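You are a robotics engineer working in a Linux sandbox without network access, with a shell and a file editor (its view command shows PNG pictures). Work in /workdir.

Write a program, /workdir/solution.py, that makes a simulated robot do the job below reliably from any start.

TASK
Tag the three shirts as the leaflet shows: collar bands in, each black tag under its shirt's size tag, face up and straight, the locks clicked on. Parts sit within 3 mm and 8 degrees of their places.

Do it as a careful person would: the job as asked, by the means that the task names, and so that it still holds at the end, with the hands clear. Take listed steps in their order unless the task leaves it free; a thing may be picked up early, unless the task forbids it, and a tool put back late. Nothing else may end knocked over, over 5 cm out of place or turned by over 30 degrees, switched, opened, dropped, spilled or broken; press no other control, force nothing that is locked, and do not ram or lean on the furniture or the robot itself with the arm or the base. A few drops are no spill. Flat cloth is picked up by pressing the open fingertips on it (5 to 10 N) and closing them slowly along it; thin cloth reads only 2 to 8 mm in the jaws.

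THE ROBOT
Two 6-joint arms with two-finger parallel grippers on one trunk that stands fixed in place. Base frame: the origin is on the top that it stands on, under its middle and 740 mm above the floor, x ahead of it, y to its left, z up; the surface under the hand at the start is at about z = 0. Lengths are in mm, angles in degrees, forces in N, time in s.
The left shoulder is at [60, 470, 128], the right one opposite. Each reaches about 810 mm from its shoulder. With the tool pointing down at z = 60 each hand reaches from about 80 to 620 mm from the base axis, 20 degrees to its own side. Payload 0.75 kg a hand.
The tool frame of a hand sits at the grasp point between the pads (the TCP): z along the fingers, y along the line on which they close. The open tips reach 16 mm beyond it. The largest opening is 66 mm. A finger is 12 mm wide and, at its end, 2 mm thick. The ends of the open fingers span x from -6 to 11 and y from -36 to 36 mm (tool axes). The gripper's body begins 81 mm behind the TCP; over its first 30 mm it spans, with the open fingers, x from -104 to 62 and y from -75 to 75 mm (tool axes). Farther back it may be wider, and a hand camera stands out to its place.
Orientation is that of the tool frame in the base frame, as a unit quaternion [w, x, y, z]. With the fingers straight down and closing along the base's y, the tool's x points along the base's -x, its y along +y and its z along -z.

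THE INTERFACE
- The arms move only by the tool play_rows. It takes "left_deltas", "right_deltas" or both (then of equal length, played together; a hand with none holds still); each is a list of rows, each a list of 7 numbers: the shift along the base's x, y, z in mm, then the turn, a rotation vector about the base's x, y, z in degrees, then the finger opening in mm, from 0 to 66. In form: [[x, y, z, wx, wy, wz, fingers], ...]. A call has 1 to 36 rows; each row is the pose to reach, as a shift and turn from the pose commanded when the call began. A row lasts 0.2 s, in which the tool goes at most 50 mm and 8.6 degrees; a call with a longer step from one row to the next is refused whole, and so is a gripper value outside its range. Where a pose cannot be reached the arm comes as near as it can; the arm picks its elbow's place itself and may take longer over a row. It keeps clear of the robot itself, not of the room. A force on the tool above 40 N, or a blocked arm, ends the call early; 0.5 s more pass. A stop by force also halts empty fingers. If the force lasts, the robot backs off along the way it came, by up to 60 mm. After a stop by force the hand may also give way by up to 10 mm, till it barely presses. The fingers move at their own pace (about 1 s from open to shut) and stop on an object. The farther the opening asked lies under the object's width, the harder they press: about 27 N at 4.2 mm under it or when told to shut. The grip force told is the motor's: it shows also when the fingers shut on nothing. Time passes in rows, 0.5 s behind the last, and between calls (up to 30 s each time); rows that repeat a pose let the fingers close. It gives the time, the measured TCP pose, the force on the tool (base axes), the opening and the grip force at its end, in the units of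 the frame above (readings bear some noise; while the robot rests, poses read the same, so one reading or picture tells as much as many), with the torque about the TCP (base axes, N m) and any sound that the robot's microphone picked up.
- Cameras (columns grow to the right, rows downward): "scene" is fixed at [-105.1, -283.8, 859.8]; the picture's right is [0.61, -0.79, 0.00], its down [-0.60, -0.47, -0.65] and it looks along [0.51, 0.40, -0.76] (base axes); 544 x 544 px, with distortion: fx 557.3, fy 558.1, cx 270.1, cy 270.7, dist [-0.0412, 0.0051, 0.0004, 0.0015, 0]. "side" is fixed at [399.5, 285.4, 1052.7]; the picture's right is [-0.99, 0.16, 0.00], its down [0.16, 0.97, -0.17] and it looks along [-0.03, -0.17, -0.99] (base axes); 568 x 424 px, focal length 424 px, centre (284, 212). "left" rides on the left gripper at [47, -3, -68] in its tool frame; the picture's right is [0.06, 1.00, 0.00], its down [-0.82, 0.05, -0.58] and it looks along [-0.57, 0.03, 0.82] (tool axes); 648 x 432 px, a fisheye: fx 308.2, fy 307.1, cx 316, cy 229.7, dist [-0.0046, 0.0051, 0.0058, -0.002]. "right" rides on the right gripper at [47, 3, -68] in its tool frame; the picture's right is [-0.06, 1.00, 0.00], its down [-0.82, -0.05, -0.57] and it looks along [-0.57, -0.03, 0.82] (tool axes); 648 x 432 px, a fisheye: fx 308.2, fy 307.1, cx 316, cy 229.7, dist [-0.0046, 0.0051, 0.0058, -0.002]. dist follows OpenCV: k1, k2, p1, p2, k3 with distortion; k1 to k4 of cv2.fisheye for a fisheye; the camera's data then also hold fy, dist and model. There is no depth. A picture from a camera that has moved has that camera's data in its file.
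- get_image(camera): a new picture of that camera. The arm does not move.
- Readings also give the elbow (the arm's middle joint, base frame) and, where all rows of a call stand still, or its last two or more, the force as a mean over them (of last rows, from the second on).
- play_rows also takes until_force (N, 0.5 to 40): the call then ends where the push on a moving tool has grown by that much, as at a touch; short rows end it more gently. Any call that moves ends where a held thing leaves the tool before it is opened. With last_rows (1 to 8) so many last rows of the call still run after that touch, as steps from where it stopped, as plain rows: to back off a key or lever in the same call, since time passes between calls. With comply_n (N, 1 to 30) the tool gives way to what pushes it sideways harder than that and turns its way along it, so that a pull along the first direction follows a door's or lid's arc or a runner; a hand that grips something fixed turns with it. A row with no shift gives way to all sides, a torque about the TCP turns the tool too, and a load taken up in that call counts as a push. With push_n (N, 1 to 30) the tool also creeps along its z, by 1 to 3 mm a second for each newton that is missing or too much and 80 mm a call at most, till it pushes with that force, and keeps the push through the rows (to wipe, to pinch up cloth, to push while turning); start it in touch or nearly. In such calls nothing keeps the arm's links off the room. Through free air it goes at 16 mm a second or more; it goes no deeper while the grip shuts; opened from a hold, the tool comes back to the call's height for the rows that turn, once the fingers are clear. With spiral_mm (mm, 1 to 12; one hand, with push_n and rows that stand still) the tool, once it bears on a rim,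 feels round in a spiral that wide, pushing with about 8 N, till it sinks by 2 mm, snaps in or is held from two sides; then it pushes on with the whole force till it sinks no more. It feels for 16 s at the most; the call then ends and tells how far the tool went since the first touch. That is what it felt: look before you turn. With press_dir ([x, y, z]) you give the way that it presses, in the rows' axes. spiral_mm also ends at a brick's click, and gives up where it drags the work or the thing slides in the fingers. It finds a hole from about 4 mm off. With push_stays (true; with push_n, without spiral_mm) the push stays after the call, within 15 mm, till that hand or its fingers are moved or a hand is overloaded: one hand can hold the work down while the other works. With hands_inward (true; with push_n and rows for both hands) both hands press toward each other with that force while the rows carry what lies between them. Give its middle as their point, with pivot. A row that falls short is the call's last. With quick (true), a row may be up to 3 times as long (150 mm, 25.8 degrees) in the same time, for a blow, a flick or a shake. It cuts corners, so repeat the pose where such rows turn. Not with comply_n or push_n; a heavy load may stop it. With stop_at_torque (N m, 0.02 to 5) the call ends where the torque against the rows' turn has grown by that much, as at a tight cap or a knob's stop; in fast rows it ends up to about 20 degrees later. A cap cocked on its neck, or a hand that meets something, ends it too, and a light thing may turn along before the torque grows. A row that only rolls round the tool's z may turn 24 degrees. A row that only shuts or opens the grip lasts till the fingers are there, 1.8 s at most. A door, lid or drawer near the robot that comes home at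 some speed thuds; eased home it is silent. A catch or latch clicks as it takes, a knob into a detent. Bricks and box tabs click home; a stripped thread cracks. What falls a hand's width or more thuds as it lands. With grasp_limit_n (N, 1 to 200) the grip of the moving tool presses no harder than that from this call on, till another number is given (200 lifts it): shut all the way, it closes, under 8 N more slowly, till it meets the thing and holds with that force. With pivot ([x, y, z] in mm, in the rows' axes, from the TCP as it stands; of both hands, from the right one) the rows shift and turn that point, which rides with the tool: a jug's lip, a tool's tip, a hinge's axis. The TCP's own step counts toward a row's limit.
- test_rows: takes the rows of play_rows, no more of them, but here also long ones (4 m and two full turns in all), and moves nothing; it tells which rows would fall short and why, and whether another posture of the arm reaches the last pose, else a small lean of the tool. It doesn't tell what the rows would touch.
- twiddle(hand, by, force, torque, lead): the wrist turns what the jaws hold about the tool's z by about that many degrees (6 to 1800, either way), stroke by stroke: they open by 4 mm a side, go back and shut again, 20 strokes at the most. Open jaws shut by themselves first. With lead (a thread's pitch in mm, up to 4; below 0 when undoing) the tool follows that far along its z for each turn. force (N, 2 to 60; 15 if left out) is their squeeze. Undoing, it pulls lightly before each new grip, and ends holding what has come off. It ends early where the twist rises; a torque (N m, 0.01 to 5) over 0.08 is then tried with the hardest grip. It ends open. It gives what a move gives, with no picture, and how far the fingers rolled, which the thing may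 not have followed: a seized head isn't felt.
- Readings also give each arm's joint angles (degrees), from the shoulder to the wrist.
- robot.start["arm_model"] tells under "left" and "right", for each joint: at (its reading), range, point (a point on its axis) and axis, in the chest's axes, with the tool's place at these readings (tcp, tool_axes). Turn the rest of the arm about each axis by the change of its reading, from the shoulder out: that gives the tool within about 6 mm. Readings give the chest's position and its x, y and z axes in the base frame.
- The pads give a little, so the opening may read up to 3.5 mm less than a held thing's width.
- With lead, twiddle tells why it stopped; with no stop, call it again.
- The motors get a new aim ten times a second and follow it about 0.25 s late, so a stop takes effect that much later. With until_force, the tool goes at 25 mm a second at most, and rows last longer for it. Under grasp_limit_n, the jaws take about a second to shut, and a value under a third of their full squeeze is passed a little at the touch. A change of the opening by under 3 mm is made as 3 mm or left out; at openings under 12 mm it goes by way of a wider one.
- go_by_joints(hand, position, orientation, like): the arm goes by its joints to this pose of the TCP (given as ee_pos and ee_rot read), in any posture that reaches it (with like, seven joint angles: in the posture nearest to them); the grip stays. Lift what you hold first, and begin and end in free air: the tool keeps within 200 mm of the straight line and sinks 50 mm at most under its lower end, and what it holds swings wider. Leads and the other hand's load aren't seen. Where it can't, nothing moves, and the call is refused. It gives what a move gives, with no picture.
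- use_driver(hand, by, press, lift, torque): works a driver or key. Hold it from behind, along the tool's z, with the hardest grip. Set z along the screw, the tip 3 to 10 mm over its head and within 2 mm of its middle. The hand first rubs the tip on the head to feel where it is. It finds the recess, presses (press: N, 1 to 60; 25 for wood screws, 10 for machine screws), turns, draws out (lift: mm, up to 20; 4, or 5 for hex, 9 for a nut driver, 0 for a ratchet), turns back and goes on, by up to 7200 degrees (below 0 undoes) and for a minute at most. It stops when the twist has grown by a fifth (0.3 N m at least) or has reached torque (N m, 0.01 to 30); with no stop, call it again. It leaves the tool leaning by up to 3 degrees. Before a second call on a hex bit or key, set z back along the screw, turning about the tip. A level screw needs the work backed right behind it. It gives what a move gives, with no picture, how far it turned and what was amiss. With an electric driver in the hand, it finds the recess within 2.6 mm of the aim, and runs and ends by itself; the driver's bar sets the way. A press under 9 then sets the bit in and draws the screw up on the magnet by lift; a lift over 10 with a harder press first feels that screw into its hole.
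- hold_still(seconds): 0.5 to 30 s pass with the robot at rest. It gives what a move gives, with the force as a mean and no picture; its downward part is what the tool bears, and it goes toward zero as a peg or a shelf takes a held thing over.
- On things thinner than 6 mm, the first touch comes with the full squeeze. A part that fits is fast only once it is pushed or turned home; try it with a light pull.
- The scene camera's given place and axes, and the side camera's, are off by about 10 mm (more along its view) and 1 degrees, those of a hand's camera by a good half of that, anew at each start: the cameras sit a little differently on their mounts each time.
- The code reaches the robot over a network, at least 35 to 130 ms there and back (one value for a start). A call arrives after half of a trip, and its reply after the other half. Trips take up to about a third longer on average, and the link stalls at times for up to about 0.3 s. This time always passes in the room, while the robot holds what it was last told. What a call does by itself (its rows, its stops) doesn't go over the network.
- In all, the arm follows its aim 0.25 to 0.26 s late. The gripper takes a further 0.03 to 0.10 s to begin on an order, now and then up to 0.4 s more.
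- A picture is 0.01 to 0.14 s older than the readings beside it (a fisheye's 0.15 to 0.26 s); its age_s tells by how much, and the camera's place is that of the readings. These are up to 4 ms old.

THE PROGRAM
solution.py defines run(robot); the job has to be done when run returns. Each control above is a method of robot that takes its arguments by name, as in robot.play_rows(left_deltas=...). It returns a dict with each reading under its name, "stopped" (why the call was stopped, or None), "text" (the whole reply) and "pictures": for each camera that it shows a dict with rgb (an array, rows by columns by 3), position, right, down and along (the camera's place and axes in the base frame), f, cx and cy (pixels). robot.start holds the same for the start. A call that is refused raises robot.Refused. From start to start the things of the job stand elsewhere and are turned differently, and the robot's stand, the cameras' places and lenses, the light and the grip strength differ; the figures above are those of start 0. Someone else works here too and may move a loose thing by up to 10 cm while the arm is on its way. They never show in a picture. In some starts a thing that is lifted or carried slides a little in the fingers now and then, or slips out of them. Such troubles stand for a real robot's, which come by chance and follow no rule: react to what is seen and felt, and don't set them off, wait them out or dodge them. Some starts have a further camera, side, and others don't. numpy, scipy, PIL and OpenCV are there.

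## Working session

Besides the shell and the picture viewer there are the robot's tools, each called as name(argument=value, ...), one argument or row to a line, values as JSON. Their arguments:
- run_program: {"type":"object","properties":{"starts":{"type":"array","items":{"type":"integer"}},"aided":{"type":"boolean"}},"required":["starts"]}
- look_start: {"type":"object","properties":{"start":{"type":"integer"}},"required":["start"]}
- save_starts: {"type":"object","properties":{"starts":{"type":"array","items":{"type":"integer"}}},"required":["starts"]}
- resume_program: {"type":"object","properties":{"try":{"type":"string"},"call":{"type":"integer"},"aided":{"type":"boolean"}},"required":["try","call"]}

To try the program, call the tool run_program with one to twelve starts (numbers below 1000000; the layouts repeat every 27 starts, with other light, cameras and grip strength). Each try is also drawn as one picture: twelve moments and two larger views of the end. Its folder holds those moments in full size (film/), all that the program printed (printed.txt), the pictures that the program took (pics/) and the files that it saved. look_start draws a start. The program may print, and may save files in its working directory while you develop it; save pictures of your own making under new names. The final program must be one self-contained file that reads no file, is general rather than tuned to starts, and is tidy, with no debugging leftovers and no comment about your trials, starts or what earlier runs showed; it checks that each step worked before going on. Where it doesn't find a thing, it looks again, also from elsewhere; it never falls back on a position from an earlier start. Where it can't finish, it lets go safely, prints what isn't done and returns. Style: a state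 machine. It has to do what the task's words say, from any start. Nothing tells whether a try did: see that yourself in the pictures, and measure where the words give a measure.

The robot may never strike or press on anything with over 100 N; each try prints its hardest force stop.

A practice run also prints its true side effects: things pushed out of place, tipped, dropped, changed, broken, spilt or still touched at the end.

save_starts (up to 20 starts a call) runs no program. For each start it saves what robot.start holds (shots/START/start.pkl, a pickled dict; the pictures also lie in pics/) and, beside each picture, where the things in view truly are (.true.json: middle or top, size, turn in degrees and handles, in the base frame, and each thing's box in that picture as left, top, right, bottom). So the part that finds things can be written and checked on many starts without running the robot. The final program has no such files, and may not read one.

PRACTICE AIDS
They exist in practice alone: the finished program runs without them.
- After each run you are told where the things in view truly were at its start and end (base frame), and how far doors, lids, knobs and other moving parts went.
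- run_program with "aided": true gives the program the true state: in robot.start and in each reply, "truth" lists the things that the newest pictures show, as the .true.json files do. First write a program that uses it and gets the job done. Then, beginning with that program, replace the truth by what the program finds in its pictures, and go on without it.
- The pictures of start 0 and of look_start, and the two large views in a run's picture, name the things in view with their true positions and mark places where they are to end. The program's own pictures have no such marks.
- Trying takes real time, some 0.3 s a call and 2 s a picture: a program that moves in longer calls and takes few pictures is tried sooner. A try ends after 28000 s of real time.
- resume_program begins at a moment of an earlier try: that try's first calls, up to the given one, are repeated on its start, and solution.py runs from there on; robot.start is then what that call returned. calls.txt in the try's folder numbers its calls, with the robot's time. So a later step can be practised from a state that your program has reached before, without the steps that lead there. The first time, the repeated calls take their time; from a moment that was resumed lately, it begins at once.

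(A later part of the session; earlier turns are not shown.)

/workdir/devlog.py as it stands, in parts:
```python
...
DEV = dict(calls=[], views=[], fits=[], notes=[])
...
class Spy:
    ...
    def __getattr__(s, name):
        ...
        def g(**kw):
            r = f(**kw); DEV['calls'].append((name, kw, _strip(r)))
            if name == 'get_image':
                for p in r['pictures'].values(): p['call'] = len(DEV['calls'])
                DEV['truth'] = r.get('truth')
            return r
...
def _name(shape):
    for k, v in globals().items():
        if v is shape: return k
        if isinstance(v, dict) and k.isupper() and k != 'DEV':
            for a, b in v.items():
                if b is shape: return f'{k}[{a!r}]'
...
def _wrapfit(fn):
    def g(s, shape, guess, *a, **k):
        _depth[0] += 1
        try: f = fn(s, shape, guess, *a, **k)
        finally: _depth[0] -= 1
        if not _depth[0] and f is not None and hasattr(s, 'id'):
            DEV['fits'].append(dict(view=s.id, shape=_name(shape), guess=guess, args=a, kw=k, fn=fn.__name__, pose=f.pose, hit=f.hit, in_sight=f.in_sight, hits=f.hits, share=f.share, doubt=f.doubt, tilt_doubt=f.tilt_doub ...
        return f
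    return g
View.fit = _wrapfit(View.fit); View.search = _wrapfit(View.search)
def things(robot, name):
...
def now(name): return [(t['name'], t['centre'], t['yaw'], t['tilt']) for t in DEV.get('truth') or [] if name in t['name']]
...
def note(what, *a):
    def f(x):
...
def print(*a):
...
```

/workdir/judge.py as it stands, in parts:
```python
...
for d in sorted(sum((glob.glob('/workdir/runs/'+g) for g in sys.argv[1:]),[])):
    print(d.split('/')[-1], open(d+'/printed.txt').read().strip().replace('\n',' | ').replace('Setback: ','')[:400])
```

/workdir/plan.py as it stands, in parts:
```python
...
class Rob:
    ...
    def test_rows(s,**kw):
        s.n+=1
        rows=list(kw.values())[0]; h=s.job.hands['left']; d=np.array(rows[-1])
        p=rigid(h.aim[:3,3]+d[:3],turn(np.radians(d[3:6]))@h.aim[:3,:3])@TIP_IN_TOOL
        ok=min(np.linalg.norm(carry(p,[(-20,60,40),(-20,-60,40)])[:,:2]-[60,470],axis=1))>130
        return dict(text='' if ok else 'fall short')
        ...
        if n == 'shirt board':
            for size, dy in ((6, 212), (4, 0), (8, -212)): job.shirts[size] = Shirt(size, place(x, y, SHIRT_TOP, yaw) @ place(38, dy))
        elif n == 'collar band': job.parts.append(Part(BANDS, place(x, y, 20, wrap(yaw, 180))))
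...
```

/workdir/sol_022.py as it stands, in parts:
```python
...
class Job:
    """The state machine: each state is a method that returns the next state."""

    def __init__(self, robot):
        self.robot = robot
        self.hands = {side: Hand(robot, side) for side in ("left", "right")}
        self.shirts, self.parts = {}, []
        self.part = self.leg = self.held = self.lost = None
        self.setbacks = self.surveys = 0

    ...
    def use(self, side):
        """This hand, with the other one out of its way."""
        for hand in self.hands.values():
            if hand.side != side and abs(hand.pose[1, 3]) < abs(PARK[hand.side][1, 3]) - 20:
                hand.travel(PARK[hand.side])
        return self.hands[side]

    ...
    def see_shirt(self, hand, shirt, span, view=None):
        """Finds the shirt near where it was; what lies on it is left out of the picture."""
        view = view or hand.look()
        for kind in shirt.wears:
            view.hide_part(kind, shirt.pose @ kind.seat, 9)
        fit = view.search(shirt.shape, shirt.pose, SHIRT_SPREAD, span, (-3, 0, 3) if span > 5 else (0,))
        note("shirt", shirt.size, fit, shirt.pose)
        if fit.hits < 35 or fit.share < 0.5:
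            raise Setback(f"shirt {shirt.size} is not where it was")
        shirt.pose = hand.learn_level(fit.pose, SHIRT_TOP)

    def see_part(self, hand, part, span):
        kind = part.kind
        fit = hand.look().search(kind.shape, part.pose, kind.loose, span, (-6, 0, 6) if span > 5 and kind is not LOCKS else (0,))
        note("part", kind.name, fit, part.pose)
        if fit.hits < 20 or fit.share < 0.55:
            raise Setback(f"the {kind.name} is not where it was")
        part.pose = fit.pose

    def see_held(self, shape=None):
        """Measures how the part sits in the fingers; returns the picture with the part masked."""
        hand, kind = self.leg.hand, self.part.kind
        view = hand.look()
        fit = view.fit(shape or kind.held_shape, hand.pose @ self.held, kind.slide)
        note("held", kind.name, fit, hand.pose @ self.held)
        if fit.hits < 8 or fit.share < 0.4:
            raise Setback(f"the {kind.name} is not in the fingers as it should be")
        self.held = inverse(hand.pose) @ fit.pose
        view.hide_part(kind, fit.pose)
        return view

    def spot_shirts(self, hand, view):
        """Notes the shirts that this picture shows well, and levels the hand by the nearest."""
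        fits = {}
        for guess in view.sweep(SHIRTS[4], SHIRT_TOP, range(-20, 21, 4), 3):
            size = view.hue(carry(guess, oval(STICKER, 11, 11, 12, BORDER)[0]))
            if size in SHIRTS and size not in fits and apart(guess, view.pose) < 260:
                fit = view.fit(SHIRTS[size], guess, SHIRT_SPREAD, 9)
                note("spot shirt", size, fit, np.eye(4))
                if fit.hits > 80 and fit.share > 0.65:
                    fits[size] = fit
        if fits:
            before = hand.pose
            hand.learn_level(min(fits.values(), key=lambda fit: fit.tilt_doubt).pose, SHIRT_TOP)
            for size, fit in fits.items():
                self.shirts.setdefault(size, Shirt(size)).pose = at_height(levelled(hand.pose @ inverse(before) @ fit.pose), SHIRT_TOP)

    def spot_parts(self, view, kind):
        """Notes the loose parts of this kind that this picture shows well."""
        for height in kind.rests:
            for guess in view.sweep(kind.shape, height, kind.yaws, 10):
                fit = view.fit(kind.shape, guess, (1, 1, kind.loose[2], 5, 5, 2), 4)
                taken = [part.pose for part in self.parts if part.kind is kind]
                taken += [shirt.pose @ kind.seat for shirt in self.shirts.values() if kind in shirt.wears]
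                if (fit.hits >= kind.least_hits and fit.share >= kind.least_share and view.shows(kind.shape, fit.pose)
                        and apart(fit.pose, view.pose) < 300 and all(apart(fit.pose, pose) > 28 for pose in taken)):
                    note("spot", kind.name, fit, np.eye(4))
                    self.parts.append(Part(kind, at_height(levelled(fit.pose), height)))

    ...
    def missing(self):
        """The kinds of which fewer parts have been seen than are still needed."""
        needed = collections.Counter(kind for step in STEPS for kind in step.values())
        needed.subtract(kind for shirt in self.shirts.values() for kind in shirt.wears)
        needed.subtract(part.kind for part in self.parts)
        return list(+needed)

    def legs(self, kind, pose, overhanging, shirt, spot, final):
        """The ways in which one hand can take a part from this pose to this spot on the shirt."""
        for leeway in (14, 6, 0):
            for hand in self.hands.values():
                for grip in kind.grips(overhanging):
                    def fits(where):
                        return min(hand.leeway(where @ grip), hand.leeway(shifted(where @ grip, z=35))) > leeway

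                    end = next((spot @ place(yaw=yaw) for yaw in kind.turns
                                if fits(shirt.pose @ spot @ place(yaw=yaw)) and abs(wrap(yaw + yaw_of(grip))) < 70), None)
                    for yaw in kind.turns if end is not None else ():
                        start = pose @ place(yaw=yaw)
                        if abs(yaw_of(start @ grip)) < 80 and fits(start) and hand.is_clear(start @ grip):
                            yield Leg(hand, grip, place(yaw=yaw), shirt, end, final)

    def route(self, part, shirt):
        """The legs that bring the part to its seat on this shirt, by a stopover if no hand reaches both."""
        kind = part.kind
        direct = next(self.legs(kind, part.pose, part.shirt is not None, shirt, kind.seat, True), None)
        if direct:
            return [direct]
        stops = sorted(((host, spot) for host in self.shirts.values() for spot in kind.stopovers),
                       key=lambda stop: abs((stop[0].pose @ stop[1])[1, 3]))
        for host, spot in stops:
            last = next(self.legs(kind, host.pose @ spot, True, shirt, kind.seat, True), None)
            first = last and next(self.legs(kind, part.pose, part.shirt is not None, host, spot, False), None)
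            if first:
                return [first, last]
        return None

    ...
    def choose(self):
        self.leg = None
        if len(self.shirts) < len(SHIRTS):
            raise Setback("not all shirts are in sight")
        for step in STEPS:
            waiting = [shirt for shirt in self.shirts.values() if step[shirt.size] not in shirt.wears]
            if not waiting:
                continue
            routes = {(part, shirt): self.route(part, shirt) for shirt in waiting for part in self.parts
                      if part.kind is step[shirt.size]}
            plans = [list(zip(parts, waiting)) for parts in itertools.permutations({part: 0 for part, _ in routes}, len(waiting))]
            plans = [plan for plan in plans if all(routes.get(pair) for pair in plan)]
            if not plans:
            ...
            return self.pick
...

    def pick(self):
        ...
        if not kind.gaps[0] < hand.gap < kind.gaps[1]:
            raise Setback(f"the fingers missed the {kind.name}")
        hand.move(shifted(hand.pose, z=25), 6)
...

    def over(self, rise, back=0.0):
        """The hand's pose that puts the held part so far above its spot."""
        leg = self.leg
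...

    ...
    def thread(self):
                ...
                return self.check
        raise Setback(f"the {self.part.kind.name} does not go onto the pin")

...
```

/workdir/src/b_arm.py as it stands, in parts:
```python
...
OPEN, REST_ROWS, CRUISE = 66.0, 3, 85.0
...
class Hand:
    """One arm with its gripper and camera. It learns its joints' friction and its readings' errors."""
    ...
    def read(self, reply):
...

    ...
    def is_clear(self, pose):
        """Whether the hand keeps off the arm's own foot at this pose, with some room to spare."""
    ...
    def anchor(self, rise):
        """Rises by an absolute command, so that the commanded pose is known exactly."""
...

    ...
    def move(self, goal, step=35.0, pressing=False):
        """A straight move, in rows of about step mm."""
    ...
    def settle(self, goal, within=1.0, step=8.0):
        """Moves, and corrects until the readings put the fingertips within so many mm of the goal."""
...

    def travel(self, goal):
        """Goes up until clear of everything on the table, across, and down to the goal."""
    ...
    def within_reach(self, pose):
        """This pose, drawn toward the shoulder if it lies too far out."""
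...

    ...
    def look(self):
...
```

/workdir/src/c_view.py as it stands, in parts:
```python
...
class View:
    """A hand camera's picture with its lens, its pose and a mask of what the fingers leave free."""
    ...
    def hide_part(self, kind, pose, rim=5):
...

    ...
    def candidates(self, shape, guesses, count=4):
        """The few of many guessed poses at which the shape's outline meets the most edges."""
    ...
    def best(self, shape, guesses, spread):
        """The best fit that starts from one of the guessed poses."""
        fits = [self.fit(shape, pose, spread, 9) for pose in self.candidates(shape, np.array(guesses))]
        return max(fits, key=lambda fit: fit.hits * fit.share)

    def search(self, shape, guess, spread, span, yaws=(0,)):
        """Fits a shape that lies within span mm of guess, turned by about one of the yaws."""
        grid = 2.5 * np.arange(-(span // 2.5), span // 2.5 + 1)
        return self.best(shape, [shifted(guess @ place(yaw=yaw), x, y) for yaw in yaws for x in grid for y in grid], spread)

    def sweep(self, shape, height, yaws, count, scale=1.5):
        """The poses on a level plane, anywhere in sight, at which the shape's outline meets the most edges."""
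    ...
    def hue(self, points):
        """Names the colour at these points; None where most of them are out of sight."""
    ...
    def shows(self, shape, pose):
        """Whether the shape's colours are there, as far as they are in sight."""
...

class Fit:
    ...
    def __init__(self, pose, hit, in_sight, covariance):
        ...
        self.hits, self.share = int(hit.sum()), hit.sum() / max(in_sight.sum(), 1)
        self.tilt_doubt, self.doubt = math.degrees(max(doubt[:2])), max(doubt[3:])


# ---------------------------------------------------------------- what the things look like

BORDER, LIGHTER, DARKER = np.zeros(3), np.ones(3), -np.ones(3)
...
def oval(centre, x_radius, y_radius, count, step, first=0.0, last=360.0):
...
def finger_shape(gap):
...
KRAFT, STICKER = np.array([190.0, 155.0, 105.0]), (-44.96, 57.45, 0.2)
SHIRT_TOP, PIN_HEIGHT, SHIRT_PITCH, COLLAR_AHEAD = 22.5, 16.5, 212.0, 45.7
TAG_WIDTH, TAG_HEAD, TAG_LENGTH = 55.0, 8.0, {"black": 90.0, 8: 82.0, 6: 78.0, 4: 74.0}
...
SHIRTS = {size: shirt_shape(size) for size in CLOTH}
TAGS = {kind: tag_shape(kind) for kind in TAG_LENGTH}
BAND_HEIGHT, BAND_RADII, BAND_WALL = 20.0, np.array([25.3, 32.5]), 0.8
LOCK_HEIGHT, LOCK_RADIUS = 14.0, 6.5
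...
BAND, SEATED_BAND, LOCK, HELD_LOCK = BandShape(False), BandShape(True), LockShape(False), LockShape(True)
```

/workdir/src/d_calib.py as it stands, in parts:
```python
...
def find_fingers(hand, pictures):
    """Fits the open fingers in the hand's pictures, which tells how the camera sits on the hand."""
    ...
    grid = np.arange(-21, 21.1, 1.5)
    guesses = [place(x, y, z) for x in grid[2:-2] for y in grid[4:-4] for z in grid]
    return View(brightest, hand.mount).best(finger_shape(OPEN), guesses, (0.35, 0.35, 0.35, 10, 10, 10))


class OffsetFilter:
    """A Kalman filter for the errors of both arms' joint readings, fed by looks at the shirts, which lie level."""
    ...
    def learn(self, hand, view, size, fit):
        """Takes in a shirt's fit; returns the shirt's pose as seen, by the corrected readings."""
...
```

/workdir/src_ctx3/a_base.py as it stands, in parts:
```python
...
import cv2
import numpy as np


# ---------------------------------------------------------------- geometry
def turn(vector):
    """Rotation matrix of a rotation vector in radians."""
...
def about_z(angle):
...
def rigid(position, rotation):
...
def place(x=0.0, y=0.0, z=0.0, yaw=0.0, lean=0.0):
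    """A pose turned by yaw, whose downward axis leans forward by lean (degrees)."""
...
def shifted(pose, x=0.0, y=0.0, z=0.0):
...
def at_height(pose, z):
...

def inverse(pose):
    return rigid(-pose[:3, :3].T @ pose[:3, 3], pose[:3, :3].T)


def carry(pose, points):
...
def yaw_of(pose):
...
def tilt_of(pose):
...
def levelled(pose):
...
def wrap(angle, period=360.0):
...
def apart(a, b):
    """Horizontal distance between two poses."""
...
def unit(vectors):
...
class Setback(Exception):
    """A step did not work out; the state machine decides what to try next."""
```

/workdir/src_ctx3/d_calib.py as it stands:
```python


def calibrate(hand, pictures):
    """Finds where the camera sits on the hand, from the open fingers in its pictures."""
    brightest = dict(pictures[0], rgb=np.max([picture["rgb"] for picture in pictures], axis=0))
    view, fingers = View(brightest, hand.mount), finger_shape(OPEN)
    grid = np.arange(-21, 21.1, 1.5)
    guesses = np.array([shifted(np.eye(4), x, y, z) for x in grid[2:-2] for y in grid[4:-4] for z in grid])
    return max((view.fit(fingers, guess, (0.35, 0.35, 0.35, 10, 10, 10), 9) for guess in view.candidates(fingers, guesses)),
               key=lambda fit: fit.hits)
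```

View /workdir/v/a.png

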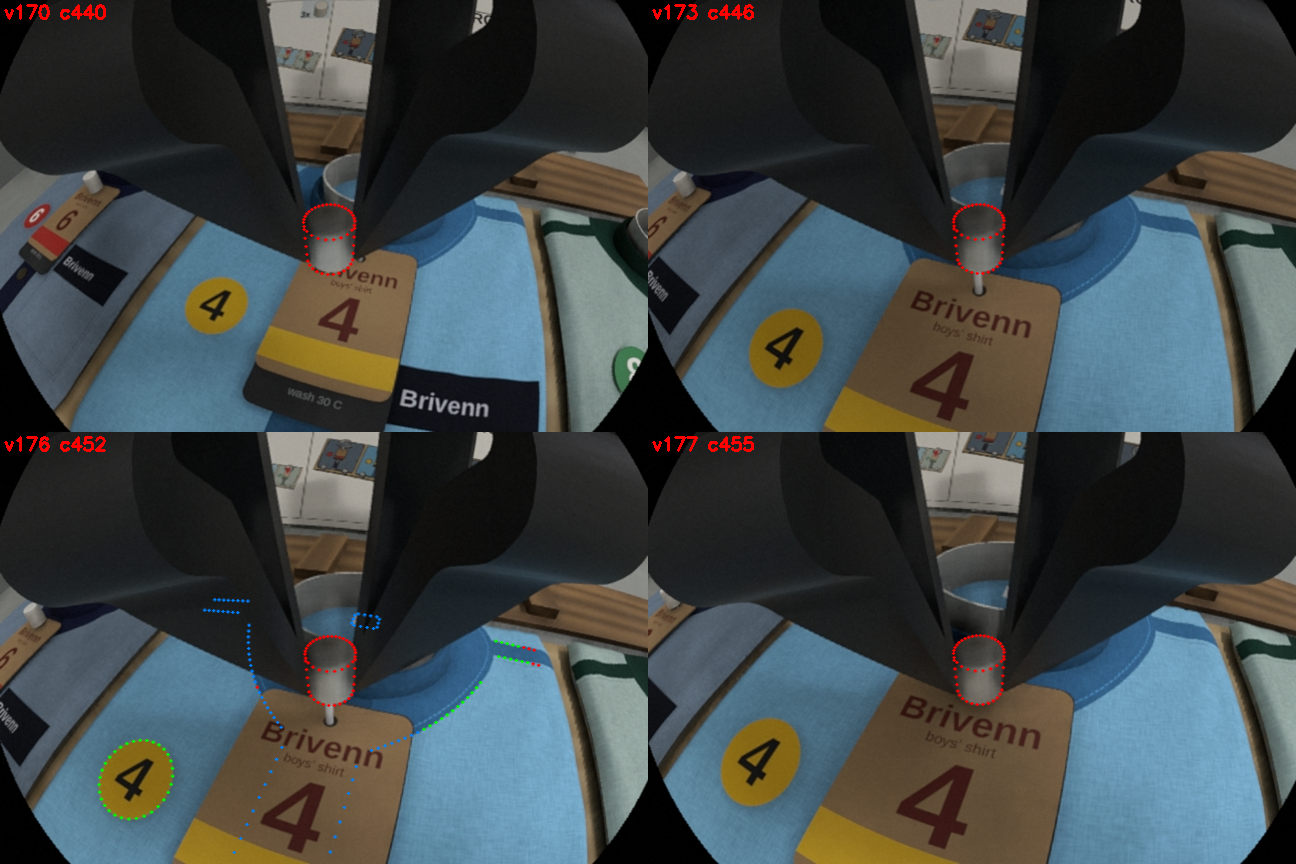

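```bash
cd /workdir && python3 - <<'E'
s=open('src/a_base.py').read()
s=s.replace('''import numpy as np
''','''import numpy as np
from scipy.optimize import linear_sum_assignment
''')
s=s.replace('''def inverse(pose):''','''def variations(xs=(0,), ys=(0,), zs=(0,), rolls=(0,), leans=(0,), yaws=(0,)):
    """Every combination of these shifts (mm) and turns (degrees), as poses."""
    turns = [turn(np.radians([roll, -lean, yaw])) for roll, lean, yaw in itertools.product(rolls, leans, yaws)]
    return np.array([rigid(shift, rotation) for shift in itertools.product(xs, ys, zs) for rotation in turns])


def inverse(pose):''')
open('src/a_base.py','w').write(s)

s=open('src/c_view.py').read()
s=s.replace('''        return self.best(shape, [shifted(guess @ place(yaw=yaw), x, y) for yaw in yaws for x in grid for y in grid], spread)''','''        return self.best(shape, guess @ variations(grid, grid, yaws=yaws), spread)''')
s=s.replace("self.candidates(shape, np.array(guesses))]","self.candidates(shape, guesses)]")
s=s.replace('''        self.tilt_doubt, self.doubt = math.degrees(max(doubt[:2])), max(doubt[3:])
''','''        self.tilt_doubt, self.doubt = math.degrees(max(doubt[:2])), max(doubt[3:])

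    def has(self, hits, share):
        return self.hits >= hits and self.share >= share
''')
open('src/c_view.py','w').write(s)

s=open('src/d_calib.py').read()
s=s.replace('''    guesses = [place(x, y, z) for x in grid[2:-2] for y in grid[4:-4] for z in grid]
    return View(brightest, hand.mount).best(finger_shape(OPEN), guesses, (0.35, 0.35, 0.35, 10, 10, 10))''','''    guesses = variations(grid[2:-2], grid[4:-4], grid)
    return View(brightest, hand.mount).best(finger_shape(OPEN), guesses, (0.35, 0.35, 0.35, 10, 10, 10))''')
open('src/d_calib.py','w').write(s)
E
cat > src/e_parts.py <<'E'


# ---------------------------------------------------------------- how the parts are held and where they go

class Band:
    """Pinched by its wall, so that it stays round."""
    name, shape, held_shape, seated_shape = "collar band", BAND, BAND, SEATED_BAND
    rest, turns = BAND_HEIGHT, (0, 180)
    yaws, plainly, held_plainly = range(-90, 90, 15), (50, 0.7), (30, 0.75)
    opening, squeeze, gaps, headroom = 16.0, 5.0, (1.0, 5.0), 12.0
    loose, slide = (3, 3, 8, 8, 8, 8), (4, 4, 6, 3, 3, 3)
    slides = variations((-6, -3, 0, 3, 6), zs=(-6, -3, 0, 3), leans=range(-30, 31, 6), yaws=range(-30, 31, 6))
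    hulls = [np.vstack([oval((0, 0, z), *BAND_RADII, 2, BORDER, angle - 10, angle + 30)[0] for z in (0, -BAND_HEIGHT)])
             for angle in range(0, 360, 20)]
    seat = place(COLLAR_AHEAD, 0, 19.5)
    stopovers = [place(x, y, 19.0) for x in (-60, -95) for y in (55, -55)]

    def grips(self, overhanging):
        for skew, yaw, lean, side in itertools.product((0, 20), (0, 20, -20, 40, -40), (10, 20, 0, -10, -20, -30), (1, -1)):
            normal = side * about_z(math.radians(yaw - side * skew))[:2, 1]
            if not skew or (abs(yaw) < 30 and lean < -15):
                yield place(*(BAND_RADII * unit(BAND_RADII * normal)), -6, yaw, lean)

    def sits(self, error):
        return np.linalg.norm(error[:2, 3]) < 2.5 and error[2, 3] < 2.5 and tilt_of(error) < 4 and abs(wrap(yaw_of(error), 180)) < 6


class Tag:
    """Held by its long edges, gently."""
    rest, turns = 14.5, (0,)
    yaws, plainly, held_plainly = range(-12, 13, 4), (50, 0.7), (30, 0.6)
    opening, squeeze, gaps, headroom = OPEN, 4.0, (52.0, 56.5), 8.0
    loose, slide = (3, 3, 3, 8, 8, 8), (3, 4, 3, 3, 3, 3)
    slides = variations(range(-15, 16, 3), zs=(-4, -2, 0, 2, 4), leans=range(-32, 33, 4), yaws=(-4, 0, 4))

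    def __init__(self, size):
        self.name = "black tag" if size == "black" else f"size {size} tag"
        self.shape = self.held_shape = self.seated_shape = TAGS[size]
        self.foot = TAG_HEAD - TAG_LENGTH[size]
        self.middle = (self.foot + TAG_HEAD) / 2
        self.hulls = [[(x, y * TAG_WIDTH / 2, 0) for x in (TAG_HEAD, self.foot) for y in (1, -1)]]
        self.seat = place(z=2.8 if size == "black" else 3.8)
        self.stopovers = [place(-136 - self.middle, 0, 2.8)]

    def grips(self, overhanging):
        if overhanging:
            return [place(self.foot + 13, 0, -4, 0, lean) for lean in (10, 16, 4)]
        return [place(self.middle - back, 0, -3.5, 0, lean) for back, lean in ((0, 16), (0, 22), (0, 27), (12, 27), (22, 27))]

    def sits(self, error):
        return np.linalg.norm(error[:2, 3]) < 3 and error[2, 3] < 3 and tilt_of(error) < 5 and abs(yaw_of(error)) < 4


class Lock:
    """Gripped hard, to be pressed home."""
    name, shape, held_shape, seated_shape = "lock", LOCK, HELD_LOCK, LOCK
    rest, turns = 19.0, (0, 20, -20, 40, -40)
    yaws, plainly, held_plainly = (0,), (34, 0.7), (8, 0.45)
    opening, squeeze, gaps, headroom = 34.0, 200.0, (9.0, 14.0), 10.0
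    loose, slide = (0.5, 0.5, 0.1, 8, 8, 2), (1, 2, 0.1, 3, 1, 2)
    slides = variations(range(-6, 7, 2), zs=range(-6, 7, 2), leans=(-10, 0, 10))
    hulls = [np.vstack([oval((0, 0, z), LOCK_RADIUS, LOCK_RADIUS, 12, BORDER)[0] for z in (0, -LOCK_HEIGHT)])]
    seat = place(z=19.5)
    stopovers = [place(x, y, 13.0) for x in (-60, -100) for y in (-58, 58)]

    def grips(self, overhanging):
        return [place(0, 0, -9, 0, lean) for lean in (16, 22, 28)]

    def sits(self, error):
        return np.linalg.norm(error[:2, 3]) < 2 and error[2, 3] < 1.5


BANDS, BLACK_TAGS, LOCKS = Band(), Tag("black"), Lock()
SIZE_TAGS = {size: Tag(size) for size in SHIRTS}
STEPS = [dict.fromkeys(SHIRTS, BANDS), dict.fromkeys(SHIRTS, BLACK_TAGS), SIZE_TAGS, dict.fromkeys(SHIRTS, LOCKS)]


class Shirt:
    """A shirt, where it was last seen, and the kinds of part that are in place on it."""

    def __init__(self, size):
        self.size, self.shape, self.pose, self.wears = size, SHIRTS[size], None, []

    def bears(self, pose):
        x, y = (inverse(self.pose) @ pose)[:2, 3]
        return -151 < x < 74 and abs(y) < 95


class Part:
    """A loose part, where it was last seen, and the shirt on which it was set down, if any."""

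    def __init__(self, kind, pose, shirt=None):
        self.kind, self.pose, self.shirt = kind, pose, shirt


class Leg:
    """One carry by one hand: from where a part lies to its seat on a shirt, or to a stopover there."""

    def __init__(self, hand, grip, turned, shirt, spot, final):
        self.hand, self.grip, self.turned, self.shirt, self.spot, self.final = hand, grip, turned, shirt, spot, final
E
cat > src/f_job.py <<'E'


# ---------------------------------------------------------------- the job

PARK = {"left": place(300, 400, 170, 0, 5), "right": place(300, -290, 170, 0, 5)}
LOOKOUTS = {"right": [place(300, -250, 190, 20, 5), place(230, -110, 160, 0, 5), place(270, 20, 130, -15, 20),
                      place(400, -20, 130, 10, 28), place(420, -170, 110, 0, 25)],
            "left": [place(240, 60, 130, -15, 20), place(230, 240, 160, 0, 0), place(400, 130, 130, 0, 28), place(400, 330, 130, 0, 25),
                     place(430, 480, 160, 0, 15), place(290, 480, 170, 20, 0), place(230, 500, 170, 0, -22)]}
MOST_SETBACKS = 7


class Job:
    """The state machine: each state is a method that returns the next state."""

    def __init__(self, robot):
        self.robot = robot
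        self.hands = {side: Hand(robot, side) for side in LOOKOUTS}
        self.filter = OffsetFilter(self.hands.values())
        self.shirts, self.parts = {}, []
        self.part = self.leg = self.held = self.lost = None
        self.setbacks = self.surveys = 0

    def run(self):
        state = self.prepare
        while state:
            try:
                state = state()
            except (Setback, self.robot.Refused) as setback:
                print("Setback:", setback)
                self.setbacks += 1
                state = None if state == self.leave else self.recover if self.setbacks <= MOST_SETBACKS else self.leave

    def use(self, side):
        """This hand, with the other one out of its way."""
        for hand in self.hands.values():
            if hand.side != side and abs(hand.pose[1, 3]) < abs(PARK[hand.side][1, 3]) - 20:
                hand.travel(PARK[hand.side])
        return self.hands[side]

    # ---- seeing

    def see_shirt(self, hand, shirt, view):
        """Finds the shirt near where it was; what lies on it is left out of the picture."""
        for kind in shirt.wears:
            view.hide_part(kind, shirt.pose @ kind.seat, 9)
        fit = view.search(shirt.shape, shirt.pose, (1, 1, 1.5, 4, 4, 2.5), 3)
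        if not fit.has(35, 0.85):
            wider = view.search(shirt.shape, shirt.pose, (2, 2, 3, 8, 8, 5), 15, range(-6, 7, 3))
            fit = wider if wider.share > fit.share + 0.05 else fit
        note("shirt", shirt.size, fit, shirt.pose)
        if not fit.has(35, 0.72):
            raise Setback(f"shirt {shirt.size} is not where it was")
        shirt.pose = self.filter.learn(hand, view, shirt.size, fit)

    def see_part(self, hand, part, span):
        kind = part.kind
        fit = hand.look().search(kind.shape, part.pose, kind.loose, span, (-6, 0, 6) if span > 5 and kind is not LOCKS else (0,))
        note("part", kind.name, fit, part.pose)
        if not fit.has(20, 0.6):
            raise Setback(f"the {kind.name} is not where it was")
        part.pose = fit.pose

    def see_held(self, shape=None):
        """Measures how the part sits in the fingers; returns the picture with the part masked."""
        hand, kind = self.leg.hand, self.part.kind
        view, shape = hand.look(), shape or kind.held_shape
        fit = view.fit(shape, hand.pose @ self.held, kind.slide)
        if fit.share < 0.8:
            slid = view.best(shape, hand.pose @ kind.slides @ self.held, kind.slide)
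            fit = slid if slid.share > fit.share + 0.15 and slid.hits > fit.hits else fit
        note("held", kind.name, fit, hand.pose @ self.held)
        if not fit.has(*kind.held_plainly):
            raise Setback(f"the {kind.name} is not in the fingers as it should be")
        self.held = inverse(hand.pose) @ fit.pose
        view.hide_part(kind, fit.pose)
        return view

    def spot_shirts(self, hand, picture):
        """Notes the shirts that this picture shows well, anywhere in it."""
        view, found = hand.view(picture), []
        if self.held is not None:
            view.hide_part(self.part.kind, view.hand @ self.held)
        for guess in view.sweep(SHIRTS[4], SHIRT_TOP, range(-20, 21, 4), 6, 2.5):
            if apart(guess, view.pose) < 260 and all(apart(guess, pose) > 100 for pose in found):
                guess = view.fit(SHIRTS[4], guess, (3, 3, 3, 8, 8, 8), 9).pose
                size = view.hue(carry(guess, oval(STICKER, 12, 12, 16, BORDER)[0]))
                if size in SHIRTS:
                    shirt = self.shirts.get(size) or Shirt(size)
                    for kind in shirt.wears:
                        view.hide_part(kind, guess @ kind.seat, 9)
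                    fit = view.fit(shirt.shape, guess, (3, 3, 3, 8, 8, 8), 6)
                    note("spot shirt", size, fit, np.eye(4))
                    if fit.has(70, 0.85):
                        found.append(fit.pose)
                        shirt.pose = self.filter.learn(hand, view, size, fit)
                        self.shirts[size] = shirt

    def spot_parts(self, view, kind):
        """Notes the loose parts of this kind that this picture shows well."""
        for guess in view.sweep(kind.shape, kind.rest, kind.yaws, 16):
            if apart(guess, view.pose) > 300 or any(shirt.bears(guess) for shirt in self.shirts.values()):
                continue
            fit = view.fit(kind.shape, guess, (1, 1, kind.loose[2], 5, 5, 2), 4)
            if (fit.has(*kind.plainly) and view.shows(kind.shape, fit.pose)
                    and all(apart(fit.pose, part.pose) > 28 for part in self.parts if part.kind is kind)):
                note("spot", kind.name, fit, np.eye(4))
                self.parts.append(Part(kind, at_height(levelled(fit.pose), kind.rest)))

    # ---- planning

    def missing(self):
        """The kinds of which fewer parts have been seen than are still needed."""
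        needed = collections.Counter(kind for step in STEPS for kind in step.values())
        needed.subtract(kind for shirt in self.shirts.values() for kind in shirt.wears)
        needed.subtract(part.kind for part in self.parts)
        return list(+needed)

    def legs(self, kind, pose, overhanging, shirt, spot, final):
        """The ways in which one hand can take a part from this pose to this spot on the shirt."""
        for leeway, hand, grip in itertools.product((14, 6, 0), self.hands.values(), kind.grips(overhanging)):
            def fits(where):
                return hand.leeway(where @ grip) > leeway and hand.leeway(shifted(where @ grip, z=35)) > leeway

            end = next((spot @ place(yaw=yaw) for yaw in kind.turns
                        if abs(wrap(yaw + yaw_of(grip))) < 70 and fits(shirt.pose @ spot @ place(yaw=yaw))), None)
            for yaw in kind.turns if end is not None else ():
                start = pose @ place(yaw=yaw)
                if abs(yaw_of(start @ grip)) < 80 and fits(start) and hand.is_clear(start @ grip):
                    yield Leg(hand, grip, place(yaw=yaw), shirt, end, final)

    def route(self, part, shirt):
        """The legs that bring the part to its seat on this shirt, by a stopover if no hand reaches both."""
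        kind = part.kind
        direct = next(self.legs(kind, part.pose, part.shirt is not None, shirt, kind.seat, True), None)
        if direct:
            return [direct]
        stops = sorted(((host, spot) for host in self.shirts.values() for spot in kind.stopovers),
                       key=lambda stop: abs((stop[0].pose @ stop[1])[1, 3]))
        for host, spot in stops[:4]:
            last = next(self.legs(kind, host.pose @ spot, True, shirt, kind.seat, True), None)
            first = last and next(self.legs(kind, part.pose, part.shirt is not None, host, spot, False), None)
            if first:
                return [first, last]
        return None

    # ---- the states

    def prepare(self):
        """Looks around with both hands, calibrates them by what they saw, and notes all shirts and parts."""
        for hand in self.hands.values():
            hand.anchor(50)
        pictures = {}
        for side, lookouts in LOOKOUTS.items():
            hand = self.use(side)
            hand.move(at_height(lookouts[0], 240))
            pictures[hand] = []
            for pose in lookouts:
                hand.move(pose)
                pictures[hand].append(hand.picture())
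            fit = find_fingers(hand, pictures[hand])
            note("fingers", side, fit, np.eye(4))
            if fit.has(60, 0.7):
                hand.mount = inverse(fit.pose) @ hand.mount
            for picture in pictures[hand]:
                self.spot_shirts(hand, picture)
        for hand in pictures:
            for picture in pictures[hand]:
                for kind in self.missing():
                    self.spot_parts(hand.view(picture), kind)
        return self.choose

    def survey(self):
        """Looks around again, first where something went missing, until all that is still needed has been seen."""
        self.surveys += 1
        aside = (0, 60, -60)[self.surveys % 3]
        lookouts = [(side, shifted(pose, y=aside)) for side in LOOKOUTS for pose in LOOKOUTS[side]]
        if self.lost is not None:
            x, y = self.lost[:2, 3]
            near = place(np.clip(x - 20, 250, 420), y, 150, 0, -15 if x < 280 else 5)
            lookouts = [(self.leg.hand.side, near)] + sorted(lookouts, key=lambda lookout: apart(lookout[1], self.lost))
        for side, pose in lookouts:
            hand = self.use(side)
            hand.travel(hand.within_reach(pose))
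            picture = hand.picture()
            self.spot_shirts(hand, picture)
            for kind in self.missing():
                self.spot_parts(hand.view(picture), kind)
            if len(self.shirts) == len(SHIRTS) and not self.missing():
                break
        return self.choose

    def choose(self):
        """Picks the next carry of the first step that is not yet done on all shirts."""
        self.leg = self.lost = None
        if len(self.shirts) < len(SHIRTS):
            raise Setback("not all shirts are in sight")
        for step in STEPS:
            waiting = [shirt for shirt in self.shirts.values() if step[shirt.size] not in shirt.wears]
            if not waiting:
                continue
            routes, costs = {}, np.full((len(self.parts), len(waiting)), 1e6)
            for (i, part), (j, shirt) in itertools.product(enumerate(self.parts), enumerate(waiting)):
                route = part.kind is step[shirt.size] and self.route(part, shirt)
                if route:
                    routes[i, j], costs[i, j] = route, 1000 * len(route) + apart(part.pose, shirt.pose) ** 2 / 1000
            pairs = [pair for pair in zip(*linear_sum_assignment(costs)) if pair in routes]
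            if not pairs:
                self.parts = [part for part in self.parts if part.kind not in step.values()]
                raise Setback(f"no {step[waiting[0].size].name} is in sight and in reach")
            pair = max(pairs, key=lambda pair: (self.parts[pair[0]].shirt is not None, len(routes[pair])))
            self.part, self.leg = self.parts[pair[0]], routes[pair][0]
            note("choose", self.part.kind.name, self.leg)
            return self.pick
        return self.leave

    def pick(self):
        part, kind, grip = self.part, self.part.kind, self.leg.turned @ self.leg.grip
        hand = self.use(self.leg.hand.side)
        hand.grip(OPEN)
        above = kind.headroom - grip[2, 3]
        hand.travel(hand.within_reach(shifted(part.pose @ grip, z=above + 45)))
        self.see_part(hand, part, 15)
        if not hand.is_clear(part.pose @ grip):
            return self.choose
        hand.move(shifted(part.pose @ grip, z=above), 15)
        self.see_part(hand, part, 3)
        hand.grip(kind.opening)
        hand.settle(part.pose @ grip, 1.0, 5)
        self.held = inverse(hand.pose) @ part.pose @ self.leg.turned
        hand.grip(0.0, kind.squeeze)
        note("gap", hand.gap)
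        if not self.holds():
            raise Setback(f"the fingers missed the {kind.name}")
        hand.move(shifted(hand.pose, z=25), 6)
        self.see_held()
        return self.bring

    def holds(self):
        least, most = self.part.kind.gaps
        return self.held is not None and least < self.leg.hand.gap < most

    def over(self, rise, back=0.0):
        """The hand's pose that puts the held part so far above its spot."""
        leg = self.leg
        return leg.shirt.pose @ place(-back, 0, rise) @ leg.spot @ inverse(self.held)

    def bring(self):
        hand, leg, kind = self.leg.hand, self.leg, self.part.kind
        back = (leg.spot @ inverse(self.held))[0, 3] + 40
        hand.travel(hand.within_reach(self.over(45, back)))
        self.see_shirt(hand, leg.shirt, self.see_held())
        if not leg.final:
            return self.set_down
        return {BANDS: self.insert, LOCKS: self.press}.get(kind, self.thread)

    def let_go(self):
        hand, kind = self.leg.hand, self.part.kind
        self.part.pose = hand.pose @ self.held
        hand.grip(kind.opening)
        self.held = None
        hand.move(shifted(hand.pose, z=kind.headroom + 15), 5)
        hand.grip(OPEN)

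    def set_down(self):
        hand, leg = self.leg.hand, self.leg
        hand.settle(self.over(8), 1.5, 15)
        self.see_held()
        hand.move(self.over(0.5 if self.part.kind in (BANDS, LOCKS) else 2.5), 2)
        self.let_go()
        self.part.pose, self.part.shirt = leg.shirt.pose @ leg.spot, leg.shirt
        return self.choose

    def insert(self):
        hand, leg = self.leg.hand, self.leg
        hand.move(self.over(40))
        hand.move(self.over(15), 8)
        self.see_shirt(hand, leg.shirt, self.see_held())
        hand.settle(self.over(13), 1.0)
        hand.move(self.over(5), 1.5)
        self.see_shirt(hand, leg.shirt, self.see_held(SEATED_BAND))
        note("band", inverse(leg.shirt.pose @ leg.spot) @ hand.pose @ self.held)
        hand.move(self.over(-0.5), 1.5)
        self.let_go()
        return self.check

    def thread(self):
        hand, leg = self.leg.hand, self.leg
        tip = PIN_HEIGHT - leg.spot[2, 3]
        for _ in range(4):
            hand.move(self.over(tip + 6), 8)
            self.see_shirt(hand, leg.shirt, self.see_held())
            hand.settle(self.over(tip + 3), 1.0)
            hand.move(self.over(tip - 4), 1.5)
            self.see_shirt(hand, leg.shirt, self.see_held())
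            hole = inverse(leg.shirt.pose) @ hand.pose @ self.held
            note("hole", hole)
            if hole[2, 3] < PIN_HEIGHT - 1.5:
                hand.move(self.over(tip - 7), 1.5)
                self.let_go()
                return self.check
        raise Setback(f"the {self.part.kind.name} does not go onto the pin")

    def press(self):
        hand, leg = self.leg.hand, self.leg
        tip = PIN_HEIGHT + LOCK_HEIGHT - leg.spot[2, 3]
        hand.move(self.over(tip + 6), 8)
        self.see_shirt(hand, leg.shirt, self.see_held())
        hand.settle(self.over(tip + 3), 1.0)
        hand.move(self.over(3), 1.5)
        self.see_held()
        for depth in range(0, 34, 3):
            hand.move(self.over(-depth), 50, pressing=True)
            note("press", depth, inverse(leg.shirt.pose) @ hand.pose @ self.held, hand.force, hand.heard)
            if "snap" in hand.heard or hand.force[2] > 35:
                break
        snapped = "snap" in hand.heard
        hand.move(hand.pose, pressing=True)
        if not snapped:
            raise Setback("the lock did not click")
        self.let_go()
        return self.check

    def check(self):
        """Looks, with the hand clear, whether the part sits as it should."""
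        hand, shirt, part, kind = self.leg.hand, self.leg.shirt, self.part, self.part.kind
        hand.move(hand.within_reach(shirt.pose @ place(-30, 0, 60, 0, 15)))
        picture = hand.picture()
        view = hand.view(picture)
        view.hide_part(kind, shirt.pose @ kind.seat, 9)
        self.see_shirt(hand, shirt, view)
        seat = shirt.pose @ kind.seat
        fit = hand.view(picture).search(kind.seated_shape, seat, kind.loose, 5)
        note("check", kind.name, fit, seat)
        if not (fit.has(*kind.plainly) and kind.sits(inverse(seat) @ fit.pose)):
            raise Setback(f"the {kind.name} does not sit on shirt {shirt.size} as it should")
        shirt.wears.append(kind)
        self.parts.remove(part)
        self.setbacks = 0
        return self.choose

    def recover(self):
        if self.leg is None:
            return self.survey
        hand, kind = self.leg.hand, self.part.kind
        if self.holds():
            hand.look()
            hand.move(hand.within_reach(at_height(hand.pose, CRUISE)), 10)
            self.spot_shirts(hand, hand.picture())
            return self.bring
        self.lost = self.part.pose if self.held is None else hand.pose @ self.held
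        self.held = None
        hand.look()
        hand.grip(max(hand.opening, kind.opening))
        hand.move(hand.within_reach(at_height(hand.pose, CRUISE)), 10)
        hand.grip(OPEN)
        hand.look()
        note("lost", self.lost, now(kind.name.split()[0]))
        if self.part in self.parts:
            self.parts.remove(self.part)
        return self.survey

    def leave(self):
        for side, hand in self.hands.items():
            hand.grip(OPEN)
            hand.travel(PARK[side])
            hand.look()


def run(robot):
    Job(robot).run()
E
python3 - <<'E'
s=open('/workdir/devlog.py').read()
s=s.replace("View.fit = _wrapfit(View.fit); View.search = _wrapfit(View.search)","View.fit = _wrapfit(View.fit); View.search = _wrapfit(View.search); View.best = _wrapfit(View.best)")
s=s.replace("            r = f(**kw); DEV","            if len(DEV['calls']) > 1500: raise SystemError('too many calls')\n            r = f(**kw); DEV")
s=s.replace("shape=_name(shape), guess=guess,","shape=_name(shape), guess=guess if guess.ndim == 2 else guess[len(guess) // 2],")
s=s.replace("        if v is shape: return k\n","        if v is shape and k.isupper(): return k\n")
open('/workdir/devlog.py','w').write(s)
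s=open('/workdir/plan.py').read()
s=s.replace("job.shirts[size] = Shirt(size, place(x, y, SHIRT_TOP, yaw) @ place(38, dy))","job.shirts[size] = Shirt(size); job.shirts[size].pose = place(x, y, SHIRT_TOP, yaw) @ place(38, dy)")
s=s.replace("ok=min(np.linalg.norm(carry(p,[(-20,60,40),(-20,-60,40)])[:,:2]-[60,470],axis=1))>130","o=p[:2,3]-[60,470]; ln=-np.degrees(np.arcsin((about_z(-math.radians(yaw_of(p)))@p[:3,:3])[0,2])); ok=np.linalg.norm(o)>119+12+0.65*abs(wrap(yaw_of(p)-np.degrees(np.arctan2(o[1],o[0]))))+1.1*max(ln+14,0)")
open('/workdir/plan.py','w').write(s)
E
./mk.sh; python3 plan.py | cut -c1-190 | sed -n '1,2p;6p;13,14p'; python3 plan.py | grep -c 'no '; cat > t.py <<'E'
from off import *
class Rb: start=tr.start(0)
for side in LOOKOUTS:
    h=Hand(Rb,side); print(side,[round(h.leeway(p)) for p in LOOKOUTS[side]],[round(h.leeway(at_height(LOOKOUTS[side][0],240)))])
E
python3 t.py
```

```text
0 15 cL-10~4 cR10>8 cL10>6 cL10>4 bL16>6 bL16>4 bR27>8!8 8L16~4 8R10>8 6L16>6 4R16>4 lR16~4 lL16>6 lR16>4 lR16>8 4 tests 0s
1 16 cL10~4 cR10>8 cL10>4 cL10>6 bL27~4 bR10>8 bL16>6 bL16>4 8L16~4 8R10>8 6L16>6 4R16>4 lR16~4 lL16>6 lR16y20>4 lR16>8 1 tests 0s
5 16 cL-20~4 cR10>8 cL10>6 cL10>4 bL27~4 bR10>8 bL16>6 bL16>4 8L16~4 8R10>8 6L16>6 4R22>4 lR16~4 lL16>6 lR16y20>4 lR16>8 38 tests 0s
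12 15 cL-20y-20~4 cR10>8 cL10>6 cL10>4 bL16~4 bR10>8 bL16>6 bL16>4 8L16~4 8R10>8 6L16>6 4L22>4 lL28>6!9 lR16y20>4 lR16>8 59 tests 1s
13 14 cL-10y40>8 cL10>4 cL10>6 bL16>6 bL16>4 bL16>8 6L16>6 4L22>4 8L16>8 lR22~8 lL16>6 lR16~8 lL16>4 lR16>8 26 tests 0s
0
right [42, 42, 25, 37, 40] [32]
left [51, 43, 45, 33, 48, 40, 22] [37]
```

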